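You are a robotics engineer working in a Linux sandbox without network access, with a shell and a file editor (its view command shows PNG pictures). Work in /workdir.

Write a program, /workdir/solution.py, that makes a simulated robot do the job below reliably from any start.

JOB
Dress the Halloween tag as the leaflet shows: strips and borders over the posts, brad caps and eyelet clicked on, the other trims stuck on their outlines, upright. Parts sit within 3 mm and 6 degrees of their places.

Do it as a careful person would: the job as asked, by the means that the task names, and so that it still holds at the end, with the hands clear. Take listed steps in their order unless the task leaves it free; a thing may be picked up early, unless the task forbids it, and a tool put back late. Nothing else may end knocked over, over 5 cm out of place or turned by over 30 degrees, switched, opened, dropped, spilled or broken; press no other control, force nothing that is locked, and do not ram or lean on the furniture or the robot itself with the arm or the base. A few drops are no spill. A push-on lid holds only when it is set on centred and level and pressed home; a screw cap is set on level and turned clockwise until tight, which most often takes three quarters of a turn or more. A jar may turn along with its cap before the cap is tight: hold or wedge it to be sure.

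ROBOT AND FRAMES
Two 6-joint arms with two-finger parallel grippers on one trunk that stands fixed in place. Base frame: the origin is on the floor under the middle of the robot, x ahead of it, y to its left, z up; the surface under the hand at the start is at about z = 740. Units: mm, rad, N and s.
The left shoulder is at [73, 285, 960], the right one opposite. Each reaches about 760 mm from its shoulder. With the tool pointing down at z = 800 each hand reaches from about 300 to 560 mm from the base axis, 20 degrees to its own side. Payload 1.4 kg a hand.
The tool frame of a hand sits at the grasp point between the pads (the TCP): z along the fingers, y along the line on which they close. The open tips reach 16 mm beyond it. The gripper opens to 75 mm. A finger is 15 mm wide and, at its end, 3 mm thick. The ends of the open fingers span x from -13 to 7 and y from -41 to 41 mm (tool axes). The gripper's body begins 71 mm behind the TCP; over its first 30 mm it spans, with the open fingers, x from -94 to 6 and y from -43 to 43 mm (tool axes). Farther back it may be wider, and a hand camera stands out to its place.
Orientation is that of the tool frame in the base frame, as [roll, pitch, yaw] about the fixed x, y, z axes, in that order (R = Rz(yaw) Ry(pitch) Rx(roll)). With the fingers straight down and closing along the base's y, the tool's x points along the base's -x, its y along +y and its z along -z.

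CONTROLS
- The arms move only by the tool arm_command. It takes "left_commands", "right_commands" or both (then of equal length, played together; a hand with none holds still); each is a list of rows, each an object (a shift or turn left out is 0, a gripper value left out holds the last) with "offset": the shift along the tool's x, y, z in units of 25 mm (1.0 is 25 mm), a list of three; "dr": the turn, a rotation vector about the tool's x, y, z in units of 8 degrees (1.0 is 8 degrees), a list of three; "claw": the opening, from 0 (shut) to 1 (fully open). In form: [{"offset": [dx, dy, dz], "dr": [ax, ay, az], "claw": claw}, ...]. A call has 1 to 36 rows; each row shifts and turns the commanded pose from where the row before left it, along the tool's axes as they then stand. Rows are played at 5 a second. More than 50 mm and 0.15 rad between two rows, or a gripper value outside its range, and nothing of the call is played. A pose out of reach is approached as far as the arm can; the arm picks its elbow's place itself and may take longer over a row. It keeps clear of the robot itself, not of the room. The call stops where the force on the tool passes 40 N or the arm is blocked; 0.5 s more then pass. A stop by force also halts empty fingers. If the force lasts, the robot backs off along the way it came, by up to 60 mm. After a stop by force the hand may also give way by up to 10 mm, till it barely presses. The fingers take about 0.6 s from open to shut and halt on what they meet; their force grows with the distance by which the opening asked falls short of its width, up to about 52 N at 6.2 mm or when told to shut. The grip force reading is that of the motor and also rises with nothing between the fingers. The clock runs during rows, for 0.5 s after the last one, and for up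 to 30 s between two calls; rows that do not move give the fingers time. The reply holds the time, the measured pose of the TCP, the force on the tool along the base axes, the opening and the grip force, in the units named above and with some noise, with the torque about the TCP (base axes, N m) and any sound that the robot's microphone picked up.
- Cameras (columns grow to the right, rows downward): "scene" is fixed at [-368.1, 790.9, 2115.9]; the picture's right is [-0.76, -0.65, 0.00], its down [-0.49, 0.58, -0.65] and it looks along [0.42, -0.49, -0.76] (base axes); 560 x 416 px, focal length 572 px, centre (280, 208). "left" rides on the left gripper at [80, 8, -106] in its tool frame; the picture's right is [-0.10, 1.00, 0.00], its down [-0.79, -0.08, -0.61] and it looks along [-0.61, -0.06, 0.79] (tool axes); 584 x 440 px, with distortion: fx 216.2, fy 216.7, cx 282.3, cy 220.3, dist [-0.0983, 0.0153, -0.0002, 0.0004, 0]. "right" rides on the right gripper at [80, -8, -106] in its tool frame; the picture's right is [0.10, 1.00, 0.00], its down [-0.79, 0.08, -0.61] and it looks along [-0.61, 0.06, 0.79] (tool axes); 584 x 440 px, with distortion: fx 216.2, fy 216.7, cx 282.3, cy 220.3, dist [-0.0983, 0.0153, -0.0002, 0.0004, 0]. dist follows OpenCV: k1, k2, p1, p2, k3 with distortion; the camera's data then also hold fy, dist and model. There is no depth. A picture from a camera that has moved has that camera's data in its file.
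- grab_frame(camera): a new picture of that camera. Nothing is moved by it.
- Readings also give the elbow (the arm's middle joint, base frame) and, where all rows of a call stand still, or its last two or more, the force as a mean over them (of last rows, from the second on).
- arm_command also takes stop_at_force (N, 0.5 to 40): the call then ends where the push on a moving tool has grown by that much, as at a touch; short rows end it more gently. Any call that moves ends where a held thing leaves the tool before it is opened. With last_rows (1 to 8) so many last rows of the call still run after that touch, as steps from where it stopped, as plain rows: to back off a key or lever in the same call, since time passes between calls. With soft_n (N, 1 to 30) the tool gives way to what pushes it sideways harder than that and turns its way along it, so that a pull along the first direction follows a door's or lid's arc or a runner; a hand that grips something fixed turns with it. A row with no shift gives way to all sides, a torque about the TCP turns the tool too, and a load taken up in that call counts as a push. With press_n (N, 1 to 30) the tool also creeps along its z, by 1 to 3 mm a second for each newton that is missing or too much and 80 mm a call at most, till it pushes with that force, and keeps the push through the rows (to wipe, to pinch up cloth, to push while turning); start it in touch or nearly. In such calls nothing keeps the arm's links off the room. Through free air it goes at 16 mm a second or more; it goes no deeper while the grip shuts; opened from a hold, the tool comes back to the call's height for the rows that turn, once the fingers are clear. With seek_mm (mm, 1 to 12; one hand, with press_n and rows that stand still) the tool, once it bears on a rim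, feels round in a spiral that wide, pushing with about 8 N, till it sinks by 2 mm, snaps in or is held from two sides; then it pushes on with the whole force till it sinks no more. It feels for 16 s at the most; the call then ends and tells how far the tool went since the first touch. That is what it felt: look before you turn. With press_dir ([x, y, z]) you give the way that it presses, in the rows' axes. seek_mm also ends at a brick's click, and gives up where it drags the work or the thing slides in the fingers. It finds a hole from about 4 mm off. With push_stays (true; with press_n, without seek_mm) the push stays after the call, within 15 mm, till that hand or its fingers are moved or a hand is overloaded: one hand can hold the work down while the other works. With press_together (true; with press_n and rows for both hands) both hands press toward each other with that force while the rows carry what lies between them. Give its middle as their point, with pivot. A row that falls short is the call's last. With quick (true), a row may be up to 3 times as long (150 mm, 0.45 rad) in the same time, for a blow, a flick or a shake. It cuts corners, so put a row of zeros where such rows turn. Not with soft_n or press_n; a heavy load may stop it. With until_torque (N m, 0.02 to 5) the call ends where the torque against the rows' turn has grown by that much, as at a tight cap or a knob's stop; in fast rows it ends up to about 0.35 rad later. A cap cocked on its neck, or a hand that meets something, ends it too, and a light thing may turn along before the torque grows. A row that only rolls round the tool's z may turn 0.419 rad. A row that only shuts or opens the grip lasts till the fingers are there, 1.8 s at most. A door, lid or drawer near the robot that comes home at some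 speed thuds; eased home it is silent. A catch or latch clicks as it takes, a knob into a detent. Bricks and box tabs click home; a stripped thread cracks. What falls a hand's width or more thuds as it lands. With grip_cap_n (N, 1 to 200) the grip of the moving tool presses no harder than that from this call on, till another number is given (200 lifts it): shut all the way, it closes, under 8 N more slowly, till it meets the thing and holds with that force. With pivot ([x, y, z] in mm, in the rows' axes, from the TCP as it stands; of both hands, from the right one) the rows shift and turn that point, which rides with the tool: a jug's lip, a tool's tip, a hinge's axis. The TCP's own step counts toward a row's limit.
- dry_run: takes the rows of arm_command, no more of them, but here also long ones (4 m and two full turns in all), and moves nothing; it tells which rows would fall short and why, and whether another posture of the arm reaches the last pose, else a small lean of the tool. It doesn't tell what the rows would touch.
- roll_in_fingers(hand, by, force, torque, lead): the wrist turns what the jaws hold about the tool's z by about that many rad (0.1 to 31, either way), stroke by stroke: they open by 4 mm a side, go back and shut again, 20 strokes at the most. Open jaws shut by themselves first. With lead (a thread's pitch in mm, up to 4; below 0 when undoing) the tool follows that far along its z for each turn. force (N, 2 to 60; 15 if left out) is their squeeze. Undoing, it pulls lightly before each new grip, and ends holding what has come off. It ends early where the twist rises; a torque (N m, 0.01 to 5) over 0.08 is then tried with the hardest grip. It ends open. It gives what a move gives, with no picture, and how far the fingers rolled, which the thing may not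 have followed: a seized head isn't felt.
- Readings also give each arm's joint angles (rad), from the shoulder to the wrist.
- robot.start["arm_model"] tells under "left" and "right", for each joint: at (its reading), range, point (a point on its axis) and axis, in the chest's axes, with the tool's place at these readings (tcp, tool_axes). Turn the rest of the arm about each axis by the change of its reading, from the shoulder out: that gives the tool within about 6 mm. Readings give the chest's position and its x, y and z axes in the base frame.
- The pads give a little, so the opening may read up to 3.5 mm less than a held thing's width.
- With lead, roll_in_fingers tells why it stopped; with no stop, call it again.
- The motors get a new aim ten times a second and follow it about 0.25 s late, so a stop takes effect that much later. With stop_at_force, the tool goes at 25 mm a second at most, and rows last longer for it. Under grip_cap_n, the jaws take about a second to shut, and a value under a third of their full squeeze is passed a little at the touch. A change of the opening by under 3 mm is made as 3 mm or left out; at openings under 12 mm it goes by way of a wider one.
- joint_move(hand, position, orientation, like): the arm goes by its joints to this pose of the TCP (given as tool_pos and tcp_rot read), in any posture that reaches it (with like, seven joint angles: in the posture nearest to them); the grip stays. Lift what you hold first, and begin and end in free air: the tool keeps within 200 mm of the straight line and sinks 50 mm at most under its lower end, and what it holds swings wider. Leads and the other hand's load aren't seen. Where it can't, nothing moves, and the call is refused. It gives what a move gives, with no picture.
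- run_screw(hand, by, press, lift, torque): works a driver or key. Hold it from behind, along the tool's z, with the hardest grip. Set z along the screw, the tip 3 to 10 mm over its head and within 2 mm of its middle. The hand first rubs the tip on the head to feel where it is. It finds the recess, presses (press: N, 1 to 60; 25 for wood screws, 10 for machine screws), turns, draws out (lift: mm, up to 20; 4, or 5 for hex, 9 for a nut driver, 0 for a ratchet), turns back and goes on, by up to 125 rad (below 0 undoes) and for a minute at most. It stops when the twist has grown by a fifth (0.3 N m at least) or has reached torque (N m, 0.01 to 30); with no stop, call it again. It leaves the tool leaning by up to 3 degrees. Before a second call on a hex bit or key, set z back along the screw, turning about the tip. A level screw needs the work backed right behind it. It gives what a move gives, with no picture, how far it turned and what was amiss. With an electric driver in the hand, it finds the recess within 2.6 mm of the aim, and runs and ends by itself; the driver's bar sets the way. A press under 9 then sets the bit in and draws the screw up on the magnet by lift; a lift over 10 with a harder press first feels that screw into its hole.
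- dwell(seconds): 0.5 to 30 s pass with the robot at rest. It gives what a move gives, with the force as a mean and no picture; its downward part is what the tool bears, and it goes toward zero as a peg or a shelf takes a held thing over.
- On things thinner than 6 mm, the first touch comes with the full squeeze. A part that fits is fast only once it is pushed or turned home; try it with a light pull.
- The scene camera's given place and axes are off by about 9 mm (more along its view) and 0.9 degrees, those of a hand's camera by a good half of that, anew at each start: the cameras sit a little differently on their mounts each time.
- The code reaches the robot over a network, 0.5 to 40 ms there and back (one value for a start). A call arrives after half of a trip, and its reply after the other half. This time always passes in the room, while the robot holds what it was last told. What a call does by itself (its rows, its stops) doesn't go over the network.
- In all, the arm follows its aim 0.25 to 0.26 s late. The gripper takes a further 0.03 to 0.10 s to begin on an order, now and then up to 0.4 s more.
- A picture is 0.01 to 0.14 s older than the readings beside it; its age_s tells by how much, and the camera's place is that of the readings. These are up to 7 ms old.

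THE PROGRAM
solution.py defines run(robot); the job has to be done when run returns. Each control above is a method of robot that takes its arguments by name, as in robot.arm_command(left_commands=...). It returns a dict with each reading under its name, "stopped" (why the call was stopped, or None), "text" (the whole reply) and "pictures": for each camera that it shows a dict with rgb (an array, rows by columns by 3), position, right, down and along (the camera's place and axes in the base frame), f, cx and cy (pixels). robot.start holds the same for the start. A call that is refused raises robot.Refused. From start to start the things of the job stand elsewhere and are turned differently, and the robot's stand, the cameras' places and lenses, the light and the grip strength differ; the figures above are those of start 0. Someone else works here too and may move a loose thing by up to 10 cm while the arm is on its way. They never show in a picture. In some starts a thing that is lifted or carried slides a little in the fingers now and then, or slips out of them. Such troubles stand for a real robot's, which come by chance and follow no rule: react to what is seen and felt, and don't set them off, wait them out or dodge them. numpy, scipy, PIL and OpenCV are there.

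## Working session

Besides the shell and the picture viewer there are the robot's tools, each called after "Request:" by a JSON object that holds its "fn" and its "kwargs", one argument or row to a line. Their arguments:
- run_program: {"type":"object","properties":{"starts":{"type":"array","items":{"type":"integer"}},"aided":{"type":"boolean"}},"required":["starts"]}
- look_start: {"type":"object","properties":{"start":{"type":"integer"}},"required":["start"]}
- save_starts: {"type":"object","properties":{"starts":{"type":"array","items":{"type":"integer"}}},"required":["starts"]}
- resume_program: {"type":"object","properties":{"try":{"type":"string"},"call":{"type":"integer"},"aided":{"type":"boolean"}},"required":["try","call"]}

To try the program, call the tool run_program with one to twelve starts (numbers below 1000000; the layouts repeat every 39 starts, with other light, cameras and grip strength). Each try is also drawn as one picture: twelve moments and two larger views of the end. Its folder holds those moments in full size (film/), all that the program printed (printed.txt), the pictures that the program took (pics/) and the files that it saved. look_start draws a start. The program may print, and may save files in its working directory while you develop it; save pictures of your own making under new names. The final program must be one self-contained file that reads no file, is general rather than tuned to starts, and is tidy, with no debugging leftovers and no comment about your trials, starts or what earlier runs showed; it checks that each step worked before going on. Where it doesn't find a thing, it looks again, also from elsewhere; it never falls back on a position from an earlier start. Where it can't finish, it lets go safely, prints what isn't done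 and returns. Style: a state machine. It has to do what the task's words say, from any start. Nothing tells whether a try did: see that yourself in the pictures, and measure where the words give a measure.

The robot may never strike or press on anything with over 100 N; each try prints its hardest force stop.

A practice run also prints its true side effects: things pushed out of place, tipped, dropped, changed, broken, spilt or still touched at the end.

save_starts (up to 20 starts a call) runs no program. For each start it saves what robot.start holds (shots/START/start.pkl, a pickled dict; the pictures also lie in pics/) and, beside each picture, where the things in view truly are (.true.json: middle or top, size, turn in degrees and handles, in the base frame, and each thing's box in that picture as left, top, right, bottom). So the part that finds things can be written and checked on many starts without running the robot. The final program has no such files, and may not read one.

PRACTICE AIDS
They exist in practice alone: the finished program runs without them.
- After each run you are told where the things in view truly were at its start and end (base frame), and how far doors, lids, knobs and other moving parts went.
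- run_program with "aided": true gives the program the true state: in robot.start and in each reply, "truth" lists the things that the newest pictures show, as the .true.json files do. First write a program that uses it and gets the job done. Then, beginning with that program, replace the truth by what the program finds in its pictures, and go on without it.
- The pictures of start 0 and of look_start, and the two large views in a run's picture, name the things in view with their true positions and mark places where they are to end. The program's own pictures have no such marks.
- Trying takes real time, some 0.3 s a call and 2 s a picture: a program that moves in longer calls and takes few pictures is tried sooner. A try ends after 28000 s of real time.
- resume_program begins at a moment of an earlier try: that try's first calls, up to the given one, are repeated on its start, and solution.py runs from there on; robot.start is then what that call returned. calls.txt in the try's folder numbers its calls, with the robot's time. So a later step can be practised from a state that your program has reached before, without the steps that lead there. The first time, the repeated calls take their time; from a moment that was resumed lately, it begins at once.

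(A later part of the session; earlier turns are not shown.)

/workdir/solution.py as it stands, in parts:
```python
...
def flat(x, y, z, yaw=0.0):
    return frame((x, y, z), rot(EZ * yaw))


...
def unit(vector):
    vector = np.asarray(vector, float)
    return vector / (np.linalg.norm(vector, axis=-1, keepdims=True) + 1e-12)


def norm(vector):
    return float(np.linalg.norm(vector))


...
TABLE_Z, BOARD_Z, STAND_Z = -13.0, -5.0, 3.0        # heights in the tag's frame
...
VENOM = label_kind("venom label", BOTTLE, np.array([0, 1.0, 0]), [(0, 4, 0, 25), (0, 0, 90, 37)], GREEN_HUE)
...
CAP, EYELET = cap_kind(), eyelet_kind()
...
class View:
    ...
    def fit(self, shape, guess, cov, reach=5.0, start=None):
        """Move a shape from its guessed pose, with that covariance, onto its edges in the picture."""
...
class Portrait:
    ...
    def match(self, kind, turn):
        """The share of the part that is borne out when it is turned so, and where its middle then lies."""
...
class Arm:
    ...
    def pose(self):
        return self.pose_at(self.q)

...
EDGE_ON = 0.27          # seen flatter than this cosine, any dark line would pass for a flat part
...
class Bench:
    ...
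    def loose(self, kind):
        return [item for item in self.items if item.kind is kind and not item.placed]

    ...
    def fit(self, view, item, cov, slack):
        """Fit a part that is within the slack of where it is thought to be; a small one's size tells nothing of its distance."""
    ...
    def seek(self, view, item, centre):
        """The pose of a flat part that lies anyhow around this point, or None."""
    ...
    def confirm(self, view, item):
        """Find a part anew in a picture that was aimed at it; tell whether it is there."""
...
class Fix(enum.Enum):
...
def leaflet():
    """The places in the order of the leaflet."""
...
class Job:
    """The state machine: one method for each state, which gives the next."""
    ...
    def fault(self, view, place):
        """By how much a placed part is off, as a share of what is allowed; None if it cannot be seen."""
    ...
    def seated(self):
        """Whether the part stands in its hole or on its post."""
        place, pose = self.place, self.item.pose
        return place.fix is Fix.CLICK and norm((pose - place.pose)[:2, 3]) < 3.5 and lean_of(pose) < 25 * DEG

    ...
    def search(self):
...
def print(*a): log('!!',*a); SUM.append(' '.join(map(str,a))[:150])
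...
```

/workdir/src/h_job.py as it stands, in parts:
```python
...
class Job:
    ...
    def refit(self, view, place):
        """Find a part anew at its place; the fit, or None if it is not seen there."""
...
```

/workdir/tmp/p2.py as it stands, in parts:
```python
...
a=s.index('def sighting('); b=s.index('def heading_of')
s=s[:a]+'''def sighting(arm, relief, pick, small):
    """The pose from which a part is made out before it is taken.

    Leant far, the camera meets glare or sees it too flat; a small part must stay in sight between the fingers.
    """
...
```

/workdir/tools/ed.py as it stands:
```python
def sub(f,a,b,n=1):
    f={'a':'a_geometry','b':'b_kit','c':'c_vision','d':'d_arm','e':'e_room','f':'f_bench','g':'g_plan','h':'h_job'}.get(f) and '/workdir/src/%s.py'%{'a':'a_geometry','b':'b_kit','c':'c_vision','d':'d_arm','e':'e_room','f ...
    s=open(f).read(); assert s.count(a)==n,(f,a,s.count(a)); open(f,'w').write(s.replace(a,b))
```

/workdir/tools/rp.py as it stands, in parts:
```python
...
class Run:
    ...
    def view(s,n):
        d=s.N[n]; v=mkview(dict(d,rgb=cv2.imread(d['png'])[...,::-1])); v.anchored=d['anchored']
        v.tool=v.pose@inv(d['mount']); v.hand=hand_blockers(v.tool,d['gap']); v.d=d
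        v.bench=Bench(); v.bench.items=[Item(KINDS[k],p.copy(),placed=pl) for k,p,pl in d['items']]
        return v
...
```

View /workdir/runs/053_start12/pics/000_scene.png

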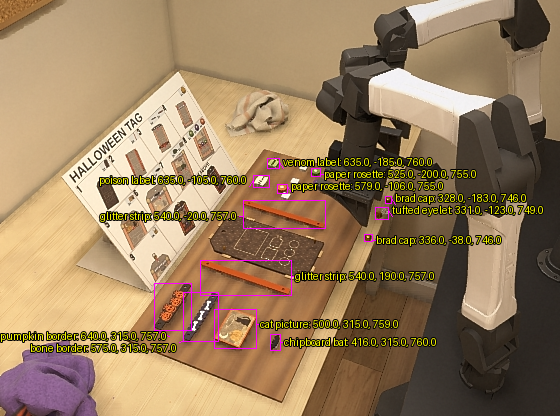

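```bash
cd /workdir && cat runs/039_start402/printed.txt; cat runs/041_start441/printed.txt; grep "CHOOSE .*bra\|!!" runs/041_start441/trace.txt | cut -c1-170 | head -40; cat src/d_arm.py
```

```text
                           ~^^^
  File "solution.py", line 1993, in release
    if place.fix is Fix.GLUE and self.allowances and (self.fault(self.look(), place) or 0) > self.allowances.pop(0):
                                                      ~~~~~~~~~~^^^^^^^^^^^^^^^^^^^^
  File "solution.py", line 2126, in g
    r=f(s,*a,**k); after(s,r,*a,**k); return r
  File "solution.py", line 1820, in fault
    fit = self.bench.fit(view, item, level_spread(item.pose, *scatter), 3.5)
                                                  ^^^^^^^^^
AttributeError: 'NoneType' object has no attribute 'pose'

calls 70 sim 90 real 134 cpu 7 tries [1, 0, 0, 0, 0, 0, 0, 0]
No brad cap is in reach; looking again. x2
DEV skip brad cap
cat F25 s4 w0 laid (array([-1.,  0.,  2.]), -90.0)
shoved 5/-3 8/-2 11/-2 14/-2 17/-2 (array([-1.,  1.,  2.]), -90.0)
calls 406 sim 543 real 1081 cpu 41 tries [1, 1, 1, 3, 1, 1, 2, 1]
[37 t46 r81 c5] CHOOSE bra(-204,-123,0) bra(-211,-268,0) eye(-203,-200,91) bra(-21,-330,0) ora(38,-191,0) pur(-36,-246,0) gre(-14,-285,0)
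[40 t52 r88 c6] CHOOSE bra(-204,-123,0) bra(-211,-268,0) eye(-203,-200,91) bra(-21,-330,0) ora(38,-191,0) pur(-36,-246,0) gre(-14,-289,0)
[46 t58 r97 c6] CHOOSE bra(-204,-123,0) bra(-211,-268,0) eye(-203,-200,91) bra(-21,-330,0) ora(38,-191,0) pur(-36,-246,0) gre(-15,-289,0) bra(219,-244,0)
[75 t91 r164 c8] CHOOSE bra(-204,-123,0) bra(-211,-268,0) eye(-203,-200,91) bra(-21,-330,0) ora(39,-191,0) pur(-36,-246,0) gre(-15,-289,0) bra(219,-244,0)
[275 t336 r692 c25] CHOOSE bra(-211,-268,0) eye(-203,-200,91) bra(-21,-330,0) ora(39,-191,0) pur(-36,-246,0) gre(-15,-289,0) bra(219,-244,0)
[313 t388 r795 c29] CHOOSE eye(-203,-199,91) bra(-21,-330,0) ora(39,-191,0) pur(-36,-246,0) gre(-15,-289,0) bra(219,-244,0)
!! No brad cap is in reach; looking again.
[321 t405 r826 c32] CHOOSE eye(-203,-199,91) bra(-26,-326,0) ora(38,-195,0) pur(-36,-246,0) gre(-15,-289,0) bra(215,-242,0)
!! No brad cap is in reach; looking again.
[327 t417 r848 c35] CHOOSE eye(-203,-199,91) bra(-22,-333,0) ora(38,-195,0) pur(-36,-246,0) gre(-15,-289,0) bra(215,-241,0)
!! DEV skip brad cap
[356 t463 r945 c39] CHOOSE eye(-203,-199,91) ora(38,-195,0) pur(-36,-246,0) gre(-15,-289,0) bra(215,-241,0)
!! cat F25 s4 w0 laid (array([-1.,  0.,  2.]), -90.0)
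!! shoved 5/-3 8/-2 11/-2 14/-2 17/-2 (array([-1.,  1.,  2.]), -90.0)


# ---------------------------------------------------------------- one arm

JOINT_LOW = np.array([-2.583, -1.536, 0.035, -1.536, 0.035, -2.059])
JOINT_HIGH = np.array([3.019, 2.059, 3.054, 1.536, 3.107, 2.059])
UPPER_ARM, FOREARM, ELBOW_BEND, WRIST, TOOL = 264.0, 252.24, 0.2402, 74.0, np.array([44.0, 0.0, 166.3])
ELBOW_STEADY, ELBOW_LEAST = 0.8, 0.55                   # a straighter arm wavers, and cannot be steered
TRAIL = np.array([3, 13, 4.3, 2.6, 6, 4]) * 1e-3        # how far friction holds each joint behind its aim
DROOP = np.array([0, 3, 0, 0, 0, 0]) * 1e-3             # how far its weight takes it beyond
RELUCTANCE = np.array([50, 170, 50, 40, 40, 15])        # mm per rad: fine steering spares the stickiest joint
STIFFNESS = np.array([80, 80, 80, 10, 10, 10]) * 1e3    # N mm per rad
ROW_GRAIN = np.array([0.1] * 3 + [0.01 * DEG] * 3)      # the robot rounds each row to these steps
FULL_GAP, FREE_GRIP = 75.0, 200                         # the widest opening; the force that lifts the grip's limit
TAG_GUESS = (465.0, 30.0, 753.0)                        # the middle of the work area, in the base frame
PLATE_FRONT, PLATE_LEVEL, PLATE_HALF = 163, 817, 42     # what the robot keeps clear round the plate that bears its arms
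PLATE = Solid(prism(box(-200, PLATE_FRONT, -380, 380), 800, 850))   # the plate itself, which hides what lies close to it
FINGERTIP = np.array([(0, 0, TIP)])

# What the readings do not tell: one vector of errors, learnt from pictures of the tag.
OFFSET, PLAY, SAG, BASE, MOUNT = slice(0, 6), slice(6, 12), slice(12, 15), slice(15, 21), slice(21, 27)
ERROR_SIZES = np.r_[[0.04] * 6, [0.0015] * 6, [0.004] * 3, [80, 80, 10], [0.02, 0.02, 0.08], [3.5, 3.5, 6], [0.006] * 3]


def spin(axis, angle):
    c, s = math.cos(angle), math.sin(angle)
    return np.array([[[1, 0, 0], [0, c, -s], [0, s, c]], [[c, 0, s], [0, 1, 0], [-s, 0, c]],
                     [[c, -s, 0], [s, c, 0], [0, 0, 1]]][axis])


def tool_turn(yaw, tilt=0.0, roll=0.0):
    """Fingers down, then leant: tilt swings them away from the camera, roll lowers one of them."""
    return spin(2, yaw) @ spin(0, roll) @ spin(1, -tilt) @ np.diag([-1.0, 1.0, -1.0])


def links(sign, q):
    """The tool's pose in the base frame, and each joint's axis and a point on it."""
    turn = spin(2, sign * q[0])
    points, axes = [np.array([60.0, -300.0 * sign, 960.0])], [sign * EZ] + [turn[:, 1]] * 3
    points.append(points[0] + 20 * turn[:, 0])
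    for angle, link in zip(q[1:4], ((0, 0, UPPER_ARM), (-60, 0, 245), (0, 0, WRIST))):
        turn = turn @ spin(1, angle)
        points.append(points[-1] + turn @ link)
    axes.append(sign * turn[:, 0])
    turn = turn @ spin(0, sign * (q[4] - math.pi / 2)) @ spin(2, sign * q[5])
    return frame(points[-1] + turn @ TOOL, turn), np.array(axes + [sign * turn[:, 2]]), np.array(points + points[-1:])


def joints_of(sign, pose):
    """Joint angles for a tool pose in the base frame, or None when the arm is too short."""
    wrist = pose[:3, 3] - pose[:3, :3] @ TOOL - (60.0, -300.0 * sign, 960.0)
    heading = math.atan2(wrist[1], wrist[0])
    turn = spin(2, -heading) @ pose[:3, :3]
    pitch = (math.atan2(turn[0, 2], turn[2, 2]) + 1) % (2 * math.pi) - 1
    out, up = math.hypot(wrist[0], wrist[1]) - WRIST * math.sin(pitch) - 20, wrist[2] - WRIST * math.cos(pitch)
    bend = (out * out + up * up - UPPER_ARM ** 2 - FOREARM ** 2) / (2 * UPPER_ARM * FOREARM)
    if abs(bend) > 1:
        return None
    elbow = math.acos(bend)
    shoulder = math.atan2(out, up) - math.atan2(FOREARM * math.sin(elbow), UPPER_ARM + FOREARM * bend)
    return np.array([sign * heading, shoulder, elbow + ELBOW_BEND, pitch - shoulder - elbow - ELBOW_BEND,
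                     math.pi / 2 - sign * math.asin(np.clip(turn[1, 2], -1, 1)),
                     sign * math.atan2(turn[1, 0], turn[1, 1])])


def meets_plate(tool, margin):
    """Whether a hand with this pose in the base frame comes within the margin of the robot's plate."""
    hull = carry(tool, HAND_HULL)
    return ((hull[:, 0] < PLATE_FRONT + margin) & (abs(hull[:, 2] - PLATE_LEVEL) < PLATE_HALF)).any()


def weight_on_joints(q):
    """Rough gravity torque on shoulder, elbow and wrist, N m."""
    lean = np.sin(np.cumsum(q[1:4]) - (0, ELBOW_BEND, 0))
    return np.cumsum((lean * (8.5, 5.0, 1.0))[::-1])[::-1]


@functools.lru_cache(64)
def about_shoulder(sign, *six):
    hub = frame((60.0, -300.0 * sign, 960.0))
    return hub @ twist(np.array(six)) @ inv(hub)


def camera_given(picture):
    u, _, v = np.linalg.svd(np.array([picture["right"], picture["down"], picture["along"]]).T)
    return frame(picture["position"], u @ v)


class Setback(Exception):
    """Something has not gone as planned."""


class Arm:
    """Moves one hand to true poses in the tag's frame, and learns its own errors from what it sees."""

    def __init__(self, robot, side):
        self.robot, self.side, self.sign = robot, side, -1 if side == "left" else 1
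        self.q, self.lag = None, np.zeros(6)
        self.aim_known = self.parked = self.snapped = self.taught = False
        self.note(robot.start)
        self.aim, self.commanded = self.q, links(self.sign, self.q)[0]
        self.given_mount = inv(self.commanded) @ camera_given(robot.start["pictures"][side])
        self.start_over(inv(frame(TAG_GUESS)))

    def start_over(self, from_base):
        """Forget what was learnt, and begin from this guess of the base frame."""
        self.from_base, self.errors, self.cov = from_base, np.zeros(len(ERROR_SIZES)), np.diag(ERROR_SIZES ** 2)
        self.see_fingers(self.robot.start["pictures"][self.side], self.robot.start[self.side + "_finger_gap"])

    def note(self, reply):
        side = self.side
        self.reply = reply
        self.gap = reply[side + "_finger_gap"]
        self.snapped |= any(line.startswith("heard") and "snap" in line for line in reply.get("text", "").splitlines())
        self.moved_to(frame(reply[side + "_tool_pos"], Rotation.from_euler("xyz", reply[side + "_tcp_rot"]).as_matrix()))

    def moved_to(self, reading):
        """Take a new reading; the play of each joint is forgotten as it turns."""
        q = joints_of(self.sign, reading)
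        if q is None:
            q = np.delete(self.reply[self.side + "_joint angles"], 2)
        if self.q is not None:
            keep, turned = np.ones(len(self.errors)), abs(q - self.q)
            keep[PLAY] = np.exp(-turned / 0.3 - np.minimum(turned * 2, 0.01))
            self.lag *= math.exp(-turned.max() / 0.15)
            self.errors *= keep
            self.cov = self.cov * np.outer(keep, keep) + np.diag((1 - keep ** 2) * ERROR_SIZES ** 2)
        self.q = q

    def joint_errors(self, q, errors):
        return errors[OFFSET] + errors[PLAY] + np.r_[0, errors[SAG] * weight_on_joints(q), 0, 0]

    def base(self, errors=None):
        """The base frame as this arm finds it."""
        return self.from_base @ about_shoulder(self.sign, *(self.errors if errors is None else errors)[BASE])

    def pose_at(self, q, errors=None):
        errors = self.errors if errors is None else errors
        return self.base(errors) @ links(self.sign, q + self.joint_errors(q, errors))[0]

    def mount(self, errors=None):
        return self.given_mount @ twist((self.errors if errors is None else errors)[MOUNT])

    @property
    def pose(self):
        return self.pose_at(self.q)

    def joints_for(self, pose, margin=0.0):
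        """The readings at which the tool truly has this pose, or None where it is out of reach."""
        tool = inv(self.base()) @ pose
        q = joints_of(self.sign, tool)
        if q is None:
            return None
        q = q - self.joint_errors(q, self.errors)
        if (q < JOINT_LOW + margin).any() or (q > JOINT_HIGH - margin).any() or q[2] < ELBOW_LEAST - 0.15 + 2 * margin:
            return None
        if tool[0, 3] < 380 and (meets_plate(tool, 200 * margin - 12) or meets_plate(links(self.sign, q)[0], 200 * margin)):
            return None
        return q

    def rates(self, points, q):
        """How points that ride with the tool move with each joint: points by axes by joints."""
        tool, axes, pivots = links(self.sign, q)
        return np.cross(axes, carry(tool, points)[:, None] - pivots).transpose(0, 2, 1)

    def sees_past_plate(self, tool, point):
        """Whether the camera has a clear sight of a point when the tool has this pose."""
        eye, point = carry(inv(self.base()), np.array([(tool @ self.mount())[:3, 3], point]))
        return not PLATE.hides(eye, point[None], 12.0)[0]

    def blockers(self, tool):
        return hand_blockers(tool, self.gap) + [(PLATE, self.base())]

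    def camera(self, errors=None):
        return self.pose_at(self.q, errors) @ self.mount(errors)

    def doubt(self, place):
        """For a pose that follows from the errors: its rates of change with them, and its covariance."""
        back, steps = inv(place(self.errors)), ERROR_SIZES * 1e-3
        rate = np.array([untwist(back @ place(self.errors + step)) for step in np.diag(steps)]).T / steps
        return rate, rate @ self.cov @ rate.T + spread(0.1, 0.03)

    def learn(self, place, pose, cov):
        """Take in that such a pose has turned out to be this one, with this covariance."""
        rate, doubt = self.doubt(place)
        gain = self.cov @ rate.T @ np.linalg.inv(doubt)
        for _ in range(3):
            self.errors = self.errors + gain @ untwist(inv(place(self.errors)) @ pose)
        self.cov = self.cov - gain @ (doubt - cov) @ gain.T

    def snap(self):
        view = View(self.robot.grab_frame(camera=self.side)["pictures"][self.side])
        view.pose = self.camera()
        view.hand = self.blockers(self.pose)
        return view

    def see_fingers(self, picture, gap):
        """Learn how the camera sits on its mount from the open fingers in its picture."""
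        def place(errors):
            return inv(self.mount(errors))

        view, shape, doubt = View(picture), finger_shape(gap), self.doubt(place)[1]
        guess = place(self.errors)
        fit = max((view.fit(shape, guess, doubt, 14, frame(EZ * depth) @ guess) for depth in (0, -7, 7)),
                  key=lambda fit: fit.score)
        if fit.score > 0.45:
            self.learn(place, fit.pose, fit.cov)

    def see_tag(self, view, search=False, learn=True):
        """Correct the view's pose, and the errors, by the tag in the picture."""
        def place(errors):
            return inv(self.camera(errors))

        doubt = self.doubt(place)[1]
        reach = np.clip(2 + 2 * math.sqrt(doubt[:3, :3].trace()), 4, 10)
        starts = [None]
        if search:
            starts += [view.fit(TAG_BODY, pose, spread(15, 4), 10).pose for z in (0, 22, -22)
                       for pose in view.scan(TAG_BODY, np.zeros(2), search, z, np.arange(-15, 16, 3) * DEG, 3.0)]
        fit = max((view.fit(TAG, np.eye(4), doubt, reach if start is None else 4, start) for start in starts),
                  key=lambda fit: fit.count)
        if fit.score < (0.56 if search else 0.48) or fit.count < (150 if search else 40):
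            return None
        correction = inv(fit.pose)
        if learn:
            self.learn(place, inv(correction @ view.pose), fit.cov)
        view.pose = correction @ view.pose
        view.hand = self.blockers(view.pose @ inv(self.mount()))
        return fit

    def rows_to(self, goals, gap=None):
        """Rows through these joint aims, as finely as the robot takes them, and the pose that they lead to."""
        rows, pose = [], self.commanded
        for q in goals:
            step = untwist(inv(pose) @ links(self.sign, q)[0])
            step = np.round(step / ROW_GRAIN) * ROW_GRAIN
            rows.append({"offset": (step[:3] / 25).tolist(), "dr": (step[3:] / (8 * DEG)).tolist()})
            pose = pose @ twist(step)
        if gap is not None:
            rows[0]["claw"] = float(np.clip(gap / FULL_GAP, 0, 1))
        return rows, pose

    def allows(self, goals, gap):
        """Whether the robot itself would let the arm go through these joint angles."""
        rows = self.rows_to(goals[::-1 - len(goals) // 36][::-1], gap)[0]
        try:
            return "every row is in reach" in self.robot.dry_run(**{self.side + "_commands": rows})["text"]
        except self.robot.Refused:
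            return False

    def play(self, aims, gap=None, **options):
        """Send the arm through these joint aims, in steps that keep within a row's limits."""
        steps, self.parked = [], False
        for start, end in zip((self.aim, *aims), aims):
            whole = untwist(inv(links(self.sign, start)[0]) @ links(self.sign, end)[0])
            count = int(max(norm(whole[:3]) / 42, norm(whole[3:]) / 0.128, abs(end - start).max() / 0.16)) + 1
            steps += list(np.linspace(start, end, count + 1)[1:])
        while steps:
            (rows, commanded), aim, steps = self.rows_to(steps[:36], gap), steps[:36][-1], steps[36:]
            self.note(self.robot.arm_command(**{self.side + "_commands": rows}, **options))
            self.aim, self.commanded = aim, commanded
            if self.reply["stopped"]:
                self.aim, self.commanded, self.aim_known = self.q, links(self.sign, self.q)[0], False
                raise Setback(self.reply["stopped"])

    def renew_aim(self):
        """At the start and after a stop, tell the robot the aim in full.  For free air only."""
        if not self.aim_known:
            with contextlib.suppress(self.robot.Refused):
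                self.note(self.robot.joint_move(hand=self.side, position=self.commanded[:3, 3].tolist(),
                                                orientation=Rotation.from_matrix(self.commanded[:3, :3]).as_euler("xyz").tolist()))
                self.aim_known = not self.reply["stopped"]

    def follow(self, goals, gap=None, rest=0):
        """Go through these joint angles, each joint aiming ahead by what its friction costs."""
        path = np.array([self.q, *goals])
        index = np.arange(len(path))
        ahead = path[np.minimum(index + 2, index[-1])] - path[np.maximum(index - 2, 0)]
        aims = path - DROOP + self.lag + TRAIL * np.clip(ahead / 3e-3, -1, 1)
        self.play([*aims, *[aims[-1]] * rest], gap)

    def glide(self, *poses, pitch=2.5, gap=None, rest=0):
        """Go straight from pose to pose, so many mm a row, as far as they are in reach."""
        goals = []
        for start, end in zip((self.pose, *poses), poses):
            count = int(max(norm(end[:3, 3] - start[:3, 3]) / pitch, norm(rotvec(inv(start) @ end)) / 0.06)) + 1
            goals += [self.joints_for(blend(start, end, (k + 1) / count)) for k in range(count)]
        self.follow([q for q in goals if q is not None] or [self.q], gap, rest)

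    def miss(self, pose, points):
        """How far points of the tool are from where this pose puts them: sideways and in height."""
        apart = carry(self.pose, points) - carry(pose, points)
        return np.linalg.norm(apart[:, :2], axis=1).max(), abs(apart[:, 2]).max()

    def steer(self, pose, points=FINGERTIP, sideways=1.0, height=1.0, tries=4):
        """Correct the pose in small steps until these points of the tool are close enough."""
        points = np.r_[points, points.mean(0) + 10 * np.r_[np.eye(3), -np.eye(3)]]
        for _ in range(tries):
            if (np.array(self.miss(pose, points[:-6])) < (sideways, height)).all():
                return
            wanted = (carry(pose, points) - carry(self.pose, points)).ravel()
            rates = (self.base()[:3, :3] @ self.rates(points, self.q)).reshape(-1, 6)
            step = np.linalg.solve(rates.T @ rates + np.diag(RELUCTANCE ** 2) * len(points), rates.T @ wanted)
            goal = self.q + step
            self.follow([goal])
            self.lag = np.clip(self.lag + 0.35 * (goal - self.q), -TRAIL / 2, TRAIL / 2)

    def settle(self, pose, points, sideways, height):
        """Steer, then take the lead off the aim, so that the hand stays where it is."""
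        for _ in range(3):
            self.steer(pose, points, sideways, height)
            self.play([self.q])
            if (np.array(self.miss(pose, points)) < (sideways + 0.5, height + 0.7)).all():
                return

    def push(self, point, forces):
        """Press down at this point of the tool with each force in turn: the soft joints are the spring."""
        give = -self.rates(np.array([point]), self.q)[0, 2] / STIFFNESS
        self.play([self.q + give * force for force in forces])

    def grip(self, gap, force=None):
        options = {} if force is None else {"grip_cap_n": force}
        self.play([self.aim] * (1 if gap or force == FREE_GRIP else 3), gap, **options)
```

```bash
cd /workdir && cat src/*.py > solution.py && python - <<'EOF'
import ast,re,builtins,collections
src=open('solution.py').read(); tree=ast.parse(src)
ns={}; exec(compile(src,'solution.py','exec'),ns); print('loads; run' , callable(ns['run']), len(src.splitlines()),'lines; longest',max(map(len,src.splitlines())))
words=collections.Counter(re.findall(r'[A-Za-z_]\w*',src))
defs=[n.name for n in ast.walk(tree) if isinstance(n,(ast.FunctionDef,ast.ClassDef))]+[t.id for n in tree.body if isinstance(n,ast.Assign) for tt in n.targets for t in ast.walk(tt) if isinstance(t,ast.Name)]
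print('used once:',[d for d in defs if words[d]<2 and d.upper() not in ns['State'].__members__])
print([l for l in src.splitlines() if re.search(r'open\(|pickle|truth|debug|TODO',l)])
EOF
head -30 solution.py; cd tools && cat > t4.py <<'EOF'
from rp import *
for run,n,where in (('052_start679',291,(124,-137)),('052_start688',415,(-50,241)),('052_start688',423,(132,-290))):
    v=Run(run).view(n); b=v.bench; it=min([i for i in b.items if i.kind.round],key=lambda i:norm(i.pose[:2,3]-where)); print(run,n,b.confirm(v,it),it.pose[:3,3])
v=Run('052_start688').view(1192); j=Job.__new__(Job); j.bench=v.bench; j.item=v.bench.loose(EYELET)[0]; j.place=leaflet()[-1]
print(j.seated(), j.fault(v,j.place), bool(j.refit(v,j.place)), j.item.pose[:3,3]); v.anchored=True; print(j.fault(v,j.place))
EOF
python t4.py
```

```text
loads; run True 2268 lines; longest 137
used once: ['__post_init__']
[]
"""Dress the Halloween tag with two arms and their hand cameras.

All work is done in the tag's frame: the origin is the middle of its top face, x points
to the eyelet end, z up.  The tag's print tells each hand where it truly is; the kit's
parts are known by their shapes and prints and are looked for in the pictures.
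Lengths are in mm, angles in rad unless a name says degrees, poses are 4 x 4 matrices.
"""
import collections
import contextlib
import enum
import functools
import itertools
import math
from dataclasses import dataclass, field, replace

import cv2
import numpy as np
from scipy.linalg import block_diag
from scipy.spatial import ConvexHull
from scipy.spatial.transform import Rotation

cv2.setNumThreads(1)

# ---------------------------------------------------------------- geometry

EX, EY, EZ = np.eye(3)
DEG = math.pi / 180
NO_POINTS = np.zeros((0, 3))


052_start679 291 True [ 122.84 -137.02   -5.03]
052_start688 415 False [-50.53 241.71   7.99]
052_start688 423 True [ 133.13 -291.6    -5.  ]
True None True [102.07  -1.09   1.39]
0.7719382134855927
```

Request:
{"fn": "run_program", "kwargs": {
  "starts": [707,715,728]
}}

```text
start 707: the program ran to its end; ended at 1350 s after 926 calls; force stops 0; side effects: none; picture: runs/054_start707/film.png
truly, at the start (base frame, mm): glitter strip middle [490.0, 190.0, 757.0], turned -90.0 degrees; glitter strip middle [490.0, -20.0, 757.0], turned -90.0 degrees; pumpkin border middle [590.0, 315.0, 757.0], turned -90.0 degrees; bone border middle [525.0, 315.0, 757.0], turned -90.0 degrees; cat picture middle [450.0, 315.0, 759.0], turned -90.0 degrees; poison label middle [585.0, -105.0, 760.0], turned -90.0 degrees; venom label middle [585.0, -185.0, 760.0], turned -90.0 degrees; paper rosette middle [510.0, -85.0, 763.0], turned -90.0 degrees; paper rosette middle [510.0, -145.0, 763.0], turned -90.0 degrees; paper rosette middle [462.0, -211.0, 755.0], turned 135.0 degrees; chipboard bat middle [366.0, 315.0, 760.0], turned -90.0 degrees; brad cap middle [393.0, -278.0, 746.0], turned 72.0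 degrees; brad cap middle [361.0, 169.0, 754.0], turned -82.0 degrees; brad cap middle [323.0, -64.0, 754.0], turned -21.0 degrees; brad cap middle [289.0, -112.0, 746.0], turned -100.0 degrees; tufted eyelet middle [378.0, -85.0, 757.0], turned -112.0 degrees
truly, at the end (base frame, mm): glitter strip middle [477.0, 36.0, 754.0], turned -90.0 degrees; glitter strip middle [477.0, 136.0, 754.0], turned 90.0 degrees; pumpkin border middle [390.0, 86.0, 757.0], turned -90.0 degrees; bone border middle [565.0, 86.0, 757.0], turned -90.0 degrees; cat picture middle [522.0, 86.0, 755.0], turned -90.0 degrees; poison label middle [469.0, 106.0, 756.0], turned -90.0 degrees; venom label middle [438.0, -111.0, 751.0], turned -56.0 degrees; paper rosette middle [431.0, 114.0, 760.0], turned -75.0 degrees; paper rosette middle [430.0, 86.0, 760.0], turned -45.0 degrees; paper rosette middle [431.0, 59.0, 760.0], turned -165.0 degrees; chipboard bat middle [538.0, 77.0, 762.0], turned -90.0 degrees; brad cap middle [390.0, 35.0, 765.0], turned -169.0 degrees; brad cap middle [565.0, 136.0, 765.0], turned 103.0 degrees; brad cap middle [566.0, 36.0, 765.0], turned 9.0 degrees; brad cap middle [389.0, 135.0, 765.0], turned 21.0 degrees; tufted eyelet middle [593.0, 86.0, 764.0], turned 150.0 degrees
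Setback in grip: the fingers have not closed on the strip
The strip is not where it was.
No strip is in reach; looking again.
Setback in grip: the fingers have not closed on the strip
Setback in grip: the fingers have not closed on the venom label
Setback in grip: the fingers have not closed on the venom label
Setback in grip: the fingers have not closed on the venom label
Setback in grip: the fingers have not closed on the venom label
Setback in grip: the fingers have not closed on the venom label
Setback in grip: the fingers have not closed on the venom label
Setback in grip: the fingers have not closed on the venom label
Setback in grip: the fingers have not closed on the venom label
Setback in grip: the fingers have not closed on the venom label
Setback in grip: the fingers have not closed on the venom label
Setback in grip: the fingers have not closed on the venom label
Setback in grip: the fingers have not closed on the venom label
Setback in grip: the fingers have not closed on the venom label
Setback in grip: the fingers have not closed on the venom label
The green rosette is not where it was.
Not done: the venom label is not stuck on.

start 715: the program ran to its end; ended at 1023 s after 801 calls; force stops 0; side effects: none; picture: runs/054_start715/film.png
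truly, at the start (base frame, mm): glitter strip middle [490.0, 190.0, 757.0], turned -90.0 degrees; glitter strip middle [490.0, -20.0, 757.0], turned -90.0 degrees; pumpkin border middle [590.0, 315.0, 757.0], turned -90.0 degrees; bone border middle [525.0, 315.0, 757.0], turned -90.0 degrees; cat picture middle [450.0, 315.0, 759.0], turned -90.0 degrees; poison label middle [585.0, -105.0, 760.0], turned -90.0 degrees; venom label middle [585.0, -185.0, 760.0], turned -90.0 degrees; paper rosette middle [492.0, -143.0, 758.0], turned -73.0 degrees; paper rosette middle [453.0, -176.0, 755.0], turned 68.0 degrees; paper rosette middle [510.0, -205.0, 763.0], turned -90.0 degrees; chipboard bat middle [366.0, 315.0, 760.0], turned -90.0 degrees; brad cap middle [319.0, 99.0, 754.0], turned 70.0 degrees; brad cap middle [422.0, -315.0, 746.0], turned 58.0 degrees; brad cap middle [327.0, -285.0, 746.0], turned 101.0 degrees; brad cap middle [323.0, -97.0, 754.0], turned 92.0 degrees; tufted eyelet middle [287.0, -187.0, 749.0], turned -138.0 degrees
truly, at the end (base frame, mm): glitter strip middle [478.0, 134.0, 754.0], turned -90.0 degrees; glitter strip middle [477.0, 35.0, 754.0], turned -90.0 degrees; pumpkin border middle [390.0, 85.0, 757.0], turned -90.0 degrees; bone border middle [566.0, 84.0, 757.0], turned -90.0 degrees; cat picture middle [522.0, 85.0, 755.0], turned -90.0 degrees; poison label middle [470.0, 106.0, 756.0], turned -90.0 degrees; venom label middle [468.0, 64.0, 756.0], turned -90.0 degrees; paper rosette middle [431.0, 113.0, 760.0], turned -150.0 degrees; paper rosette middle [430.0, 84.0, 760.0], turned 129.0 degrees; paper rosette middle [431.0, 57.0, 760.0], turned -30.0 degrees; chipboard bat middle [538.0, 75.0, 761.0], turned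 -90.0 degrees; brad cap middle [566.0, 135.0, 765.0], turned 99.0 degrees; brad cap middle [390.0, 35.0, 765.0], turned 44.0 degrees; brad cap middle [390.0, 135.0, 765.0], turned 148.0 degrees; brad cap middle [566.0, 35.0, 765.0], turned 125.0 degrees; tufted eyelet middle [594.0, 85.0, 764.0], turned -150.0 degrees
The tag is dressed.

start 728: the program ran to its end; ended at 762 s after 609 calls; force stops 1, the hardest at 40 N; side effects: none; picture: runs/054_start728/film.png
truly, at the start (base frame, mm): glitter strip middle [440.0, 90.0, 757.0], turned -90.0 degrees; glitter strip middle [440.0, -120.0, 757.0], turned -90.0 degrees; pumpkin border middle [540.0, 215.0, 757.0], turned -90.0 degrees; bone border middle [475.0, 215.0, 757.0], turned -90.0 degrees; cat picture middle [400.0, 215.0, 759.0], turned -90.0 degrees; poison label middle [535.0, -205.0, 760.0], turned -90.0 degrees; venom label middle [535.0, -285.0, 760.0], turned -90.0 degrees; paper rosette middle [423.0, -142.0, 755.0], turned 75.0 degrees; paper rosette middle [460.0, -245.0, 763.0], turned -90.0 degrees; paper rosette middle [460.0, -305.0, 763.0], turned -90.0 degrees; chipboard bat middle [316.0, 215.0, 760.0], turned -90.0 degrees; brad cap middle [348.0, -341.0, 754.0], turned 18.0 degrees; brad cap middle [391.0, -278.0, 754.0], turned 12.0 degrees; brad cap middle [271.0, -304.0, 754.0], turned 150.0 degrees; brad cap middle [290.0, -117.0, 754.0], turned -154.0 degrees; tufted eyelet middle [341.0, -402.0, 749.0], turned 148.0 degrees
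truly, at the end (base frame, mm): glitter strip middle [427.0, 35.0, 754.0], turned -90.0 degrees; glitter strip middle [427.0, -65.0, 754.0], turned -90.0 degrees; pumpkin border middle [340.0, -15.0, 757.0], turned -90.0 degrees; bone border middle [515.0, -15.0, 757.0], turned -90.0 degrees; cat picture middle [472.0, -15.0, 755.0], turned -90.0 degrees; poison label middle [419.0, 6.0, 757.0], turned -90.0 degrees; venom label middle [420.0, -35.0, 756.0], turned -90.0 degrees; paper rosette middle [381.0, 13.0, 760.0], turned 105.0 degrees; paper rosette middle [380.0, -15.0, 760.0], turned -15.0 degrees; paper rosette middle [381.0, -43.0, 760.0], turned -30.0 degrees; chipboard bat middle [487.0, -24.0, 761.0], turned -90.0 degrees; brad cap middle [339.0, -65.0, 765.0], turned 3.0 degrees; brad cap middle [515.0, -65.0, 765.0], turned 44.0 degrees; brad cap middle [340.0, 35.0, 765.0], turned -165.0 degrees; brad cap middle [516.0, 35.0, 765.0], turned -124.0 degrees; tufted eyelet middle [544.0, -15.0, 764.0], turned -121.0 degrees
No brad cap is in reach; looking again.
The tag is dressed.
```

```bash
cd /workdir && for d in runs/054_*; do echo $d; ls -la --time-style=full-iso $d | cut -c30-120 | head -9; ls $d/pics | wc -l; done; cat src/*.py | cmp - solution.py && echo same; head -5 runs/054_start707/calls.txt | cut -c1-200; ls -l --time-style=full-iso runs/054_start707/pics | awk '{print $7,$9}' | grep png | awk 'NR%12==0' | cut -c1-8,19-
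```

```text
runs/054_start707

 4096 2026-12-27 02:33:29.836933665 +0000 .
12288 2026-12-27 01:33:18.424801670 +0000 ..
21684 1970-01-01 00:00:00.000000000 +0000 calls.txt
 4096 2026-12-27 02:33:29.744933661 +0000 film
43152 1970-01-01 00:00:00.000000000 +0000 film.png
20480 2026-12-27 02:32:19.844324460 +0000 pics
 1162 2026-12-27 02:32:24.832931289 +0000 printed.txt
17683 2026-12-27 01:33:18.430823915 +0000 solution.py
384
runs/054_start715

 4096 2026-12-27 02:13:39.864890172 +0000 .
12288 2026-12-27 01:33:18.424801670 +0000 ..
18604 1970-01-01 00:00:00.000000000 +0000 calls.txt
 4096 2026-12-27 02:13:39.792890170 +0000 film
54498 1970-01-01 00:00:00.000000000 +0000 film.png
12288 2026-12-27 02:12:46.418009152 +0000 pics
   20 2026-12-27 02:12:52.370182927 +0000 printed.txt
17683 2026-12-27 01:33:16.391689757 +0000 solution.py
338
runs/054_start728

 4096 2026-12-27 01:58:45.980857501 +0000 .
12288 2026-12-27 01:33:18.424801670 +0000 ..
14062 1970-01-01 00:00:00.000000000 +0000 calls.txt
 4096 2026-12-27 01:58:45.920857499 +0000 film
82997 1970-01-01 00:00:00.000000000 +0000 film.png
12288 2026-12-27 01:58:09.596540495 +0000 pics
   60 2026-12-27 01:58:14.640934494 +0000 printed.txt
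17683 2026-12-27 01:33:16.159940630 +0000 solution.py
278
same
1 0.1 s grab_frame
2 1.4 s joint_move
3 1.4 s dry_run
4 3.9 s arm_command
5 4.6 s joint_move
00:00:00 036_right.png
00:00:00 092_left.png
00:00:00 152_left.png
00:00:00 222_left.png
00:00:00 281_left.png
00:00:00 352_right.png
00:00:00 407_left.png
00:00:00 472_right.png
00:00:00 526_right.png
00:00:00 600_right.png
00:00:00 676_left.png
00:00:00 745_left.png
00:00:00 811_right.png
00:00:00 879_right.png
00:00:00 931_right.png
00:00:00 984_left.png
```

View /workdir/runs/054_start707/film.png

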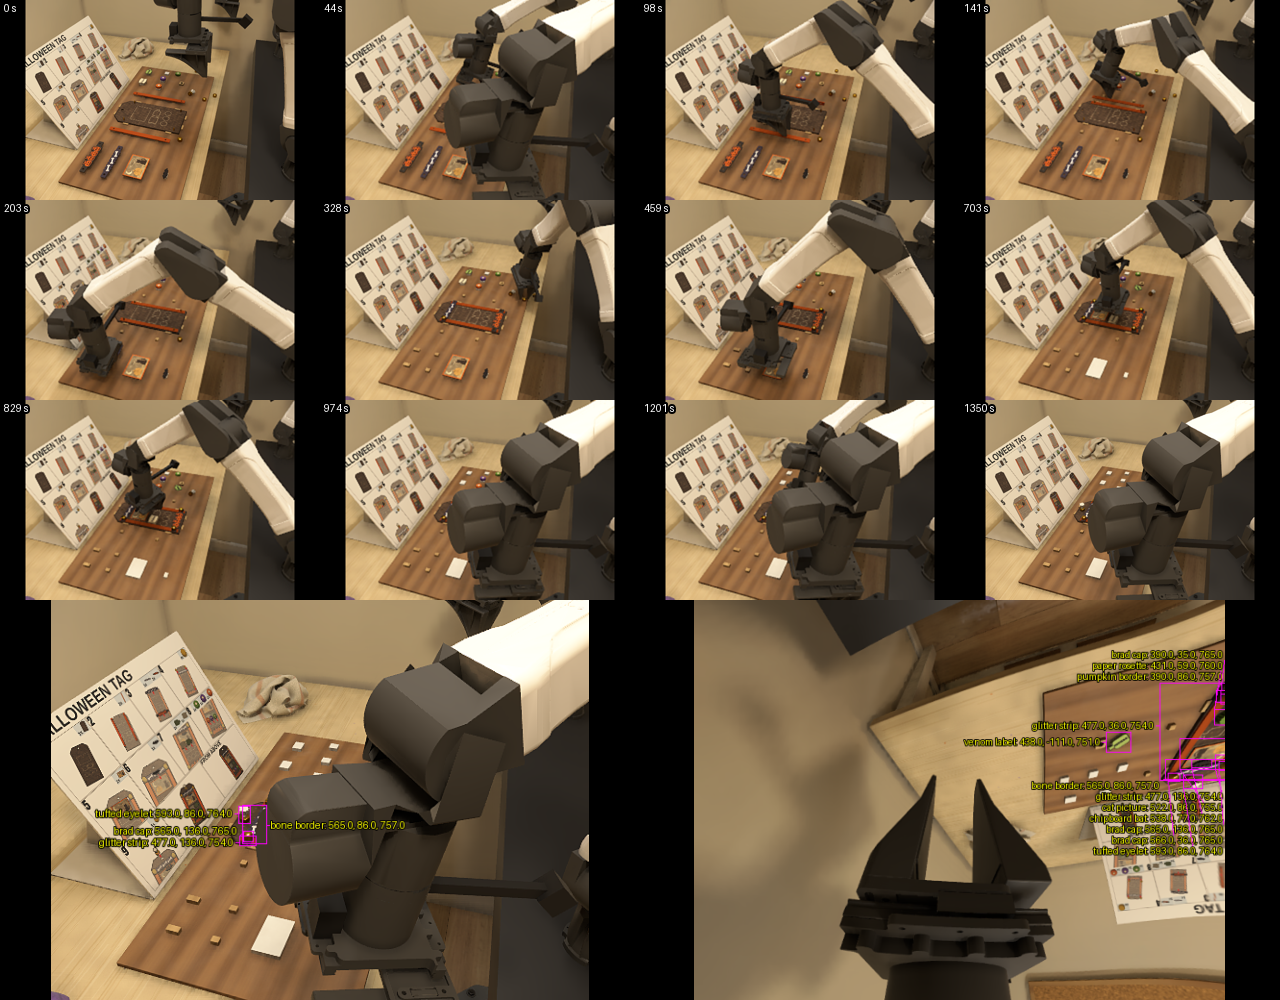

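```bash
cd /workdir && for d in runs/051_* runs/052_*; do n=${d##*start}; echo "layout $((n%39)) $(tail -1 $d/printed.txt | cut -c1-40)"; done | sort -k8 -n | head -14; python - <<'EOF'
import glob,cv2,numpy as np
P=sorted([p for p in glob.glob('runs/054_start707/pics/*.png') if '/000_' not in p],key=lambda p:int(p.split('/')[-1].split('_')[0]))
num=lambda p:int(p.split('/')[-1].split('_')[0])
S=[p for p in P if 535<=num(p)<=700][:30]
ims=[]
for p in S:
    im=cv2.imread(p)[70:290,150:430].copy(); cv2.putText(im,p.split('/')[-1][:-4],(2,14),0,0.5,(255,255,0),1); ims.append(im)
while len(ims)%6: ims.append(ims[0]*0)
cv2.imwrite('tmp/a.png',np.vstack([np.hstack(ims[i:i+6]) for i in range(0,len(ims),6)]))
EOF
grep -n "VENOM" -A7 src/b_kit.py | cut -c1-190 | head -40
```

```text
layout 0 calls 535 sim 693 real 1010 cpu 24 tries
layout 38 calls 568 sim 748 real 1251 cpu 23 tries
layout 33 calls 584 sim 750 real 1414 cpu 28 tries
layout 34 calls 591 sim 773 real 1557 cpu 24 tries
layout 30 calls 684 sim 905 real 1755 cpu 31 tries
layout 17 calls 641 sim 868 real 1862 cpu 28 tries
layout 19 calls 676 sim 883 real 2057 cpu 26 tries
layout 15 calls 803 sim 975 real 2094 cpu 29 tries
layout 23 calls 845 sim 1034 real 2127 cpu 31 trie
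layout 1 calls 875 sim 1152 real 2210 cpu 44 trie
layout 8 calls 675 sim 857 real 2225 cpu 26 tries
layout 36 calls 759 sim 1006 real 2226 cpu 41 trie
layout 29 calls 675 sim 849 real 2252 cpu 30 tries
layout 6 calls 841 sim 1136 real 2252 cpu 38 trie
183:VENOM = label_kind("venom label", BOTTLE, np.array([0, 1.0, 0]), [(0, 4, 0, 25), (0, 0, 90, 37)], GREEN_HUE)
184-ROSETTES = [rosette_kind("orange rosette", ORANGE, ORANGE_HUE), rosette_kind("purple rosette", PURPLE, PURPLE_HUE),
185-            rosette_kind("green rosette", GREEN, GREEN_HUE)]
186-CAP, EYELET = cap_kind(), eyelet_kind()
187-TWO_FACED = (STRIP, BONES, POISON)      # these look much the same when turned half round
188-
189-# The hand, in the tool's frame, with y counted from a finger's inner face.
190-TIP = 14.8
```

View /workdir/tmp/a.png

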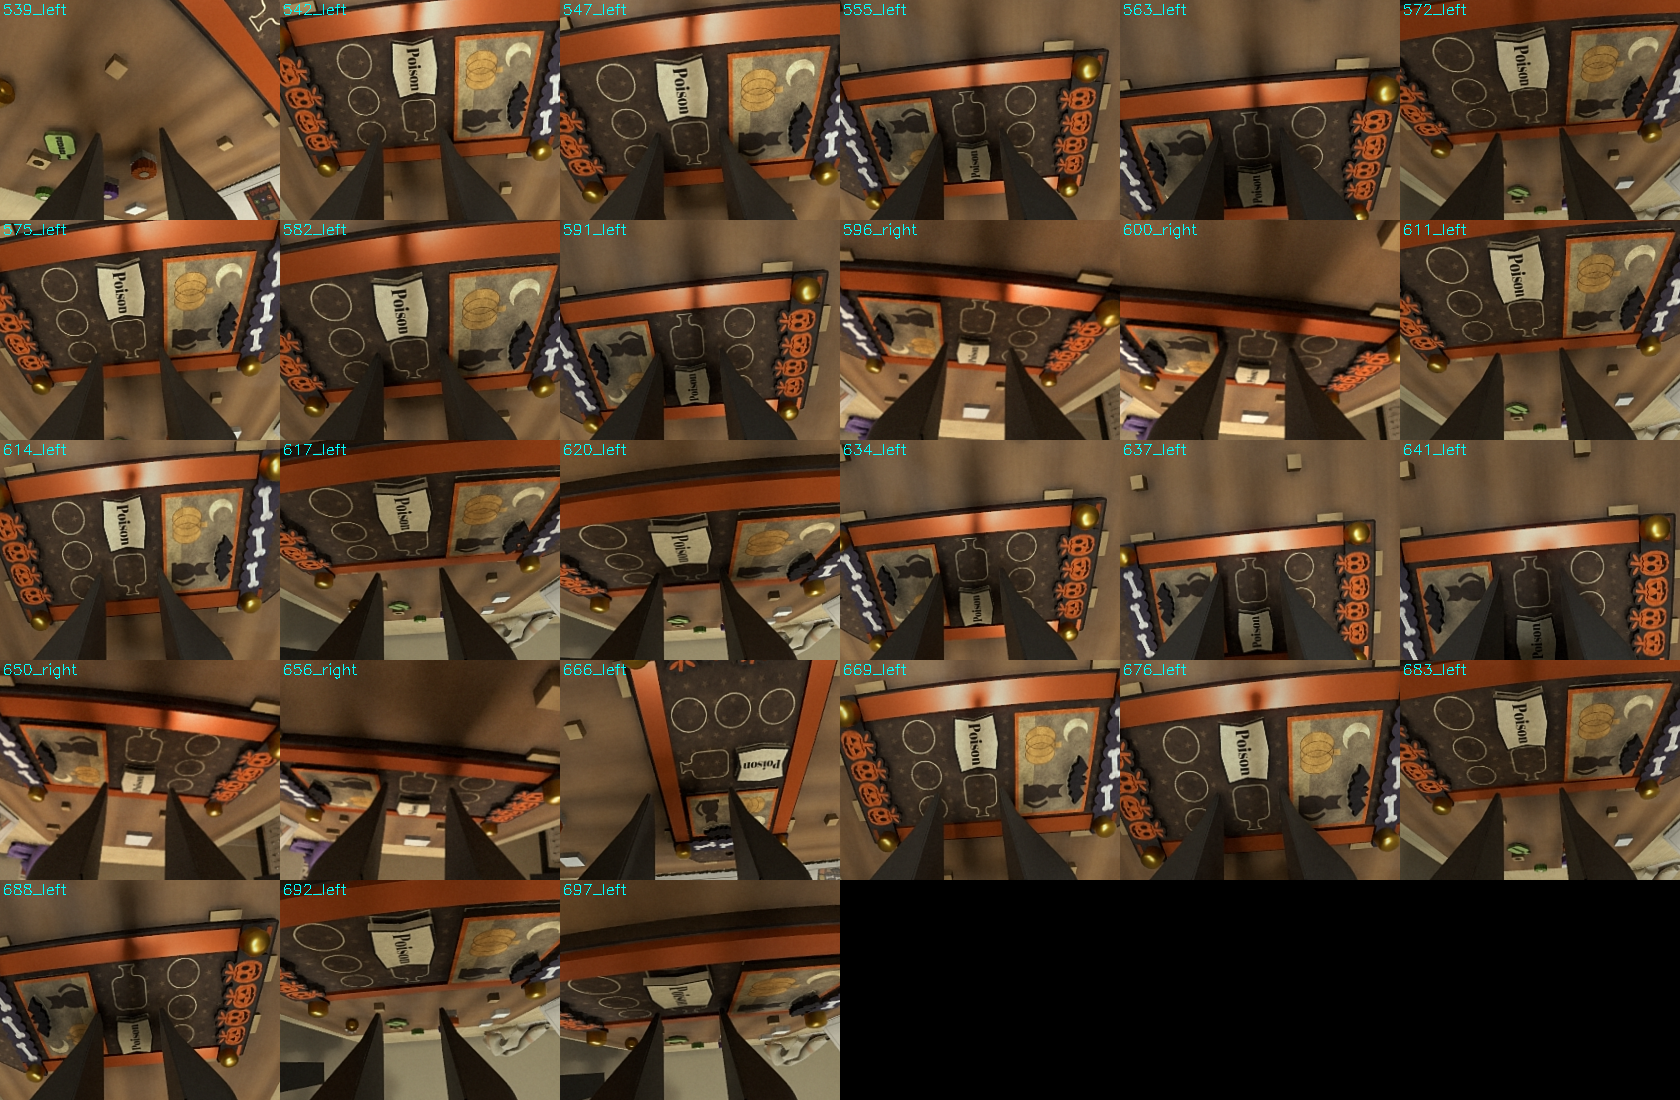

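```bash
cd /workdir && cp solution.py tmp/solution_054.py && cat > tools/t5.py <<'EOF'
from rp import *
import re
for run in ('052_start679','052_start696'):
    R=Run(run); L=open(R.dir+'/trace.txt').read().splitlines(); n=None; ns={'poison':[],'venom':[]}
    for l in L:
        m=re.match(r'\s+look #(\d+)',l); n=int(m.group(1)) if m else n
        if 'fault poison' in l: ns['poison'].append(n)
        if 'fault venom' in l or 'confirm True venom' in l: ns['venom'].append(n)
    for n in ns['poison'][-2:]:      # the venom outline is empty; the label is believed on the board
        v=R.view(n); it=[i for i in v.bench.items if i.kind is VENOM][0]; it.pose=flat(-30,-130,BOARD_Z)
        p=v.bench.seek(v,it,it.pose[:3,3]); print(run,n,'empty outline ->',p if p is None else p[:3,3])
    for n in ns['venom']:            # the label is where it is believed
        v=R.view(n); it=[i for i in v.bench.items if i.kind is VENOM][0]
        p=v.bench.seek(v,it,it.pose[:3,3]); print(run,n,'label at',it.pose[:3,3],'->',p if p is None else p[:3,3])
EOF
(cd tools && timeout 40 python t5.py | grep empty); cat > tmp/e.py <<'EOF'
from ed import sub
sub('f','''def level_spread(''','''def only_printed(item, pose):
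    """Whether a pose lies on the outline that is printed for a trim, though the trim was not left near it."""
    return any(norm((pose - place.pose)[:2, 3]) < 15 and norm((item.pose - place.pose)[:2, 3]) > 30
               for place in leaflet() if place.kind is item.kind and place.fix is Fix.GLUE)


def level_spread(''')
sub('f','''                if fit.sure and fit.pose[:3, 2] @ unit(eye - fit.pose[:3, 3]) > EDGE_ON:
''','''                if fit.sure and fit.pose[:3, 2] @ unit(eye - fit.pose[:3, 3]) > EDGE_ON and not only_printed(item, fit.pose):
''')
EOF
PYTHONPATH=tools python tmp/e.py && echo --- after && (cd tools && timeout 40 python t5.py) && cat src/*.py > solution.py && diff tmp/solution_054.py solution.py
```

```text
052_start679 992 empty outline -> [-19.71 -21.11   0.05]
052_start679 995 empty outline -> [-19.84 -21.21   0.08]
052_start696 579 empty outline -> [-19.12 -20.42   0.05]
052_start696 582 empty outline -> [-19.37 -20.54   0.06]
--- after
052_start679 992 empty outline -> [  84.05 -188.89    3.02]
052_start679 995 empty outline -> [  83.35 -187.53    2.97]
052_start679 755 label at [  95. -270.    3.] -> [  94.92 -269.84    2.98]
052_start679 782 label at [ -30.  -130.    -4.7] -> [ -30.98 -130.63   -4.72]
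052_start679 803 label at [-20.  -20.5   0. ] -> [-19.76 -21.07  -0.03]
052_start679 805 label at [-19.76 -21.04   0.01] -> [-19.72 -21.07  -0.01]
052_start679 812 label at [-19.72 -21.04   0.01] -> [-19.7  -21.     0.03]
052_start679 992 label at [-19.69 -21.01   0.01] -> [-19.71 -21.1    0.05]
052_start679 995 label at [-19.67 -21.09   0.01] -> [-19.81 -21.19   0.06]
052_start696 579 empty outline -> [  87.5  -190.39    3.  ]
052_start696 582 empty outline -> [  84.9  -189.62    4.28]
052_start696 372 label at [  95. -270.    3.] -> [  95.5  -271.97    3.01]
052_start696 394 label at [-20.  -20.5   0. ] -> [-19.33 -20.52   0.05]
052_start696 396 label at [-19.33 -20.46  -0.  ] -> [-19.45 -20.55   0.06]
052_start696 403 label at [-19.47 -20.51  -0.  ] -> [-19.35 -20.49   0.02]
052_start696 579 label at [-19.35 -20.45  -0.  ] -> [-19.09 -20.32   0.03]
052_start696 582 label at [-19.08 -20.3    0.  ] -> [-19.35 -20.43   0.03]
1213a1214,1219
> def only_printed(item, pose):
>     """Whether a pose lies on the outline that is printed for a trim, though the trim was not left near it."""
>     return any(norm((pose - place.pose)[:2, 3]) < 15 and norm((item.pose - place.pose)[:2, 3]) > 30
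>                for place in leaflet() if place.kind is item.kind and place.fix is Fix.GLUE)
> 
> 
1371c1377
<                 if fit.sure and fit.pose[:3, 2] @ unit(eye - fit.pose[:3, 3]) > EDGE_ON:
---
>                 if fit.sure and fit.pose[:3, 2] @ unit(eye - fit.pose[:3, 3]) > EDGE_ON and not only_printed(item, fit.pose):
```

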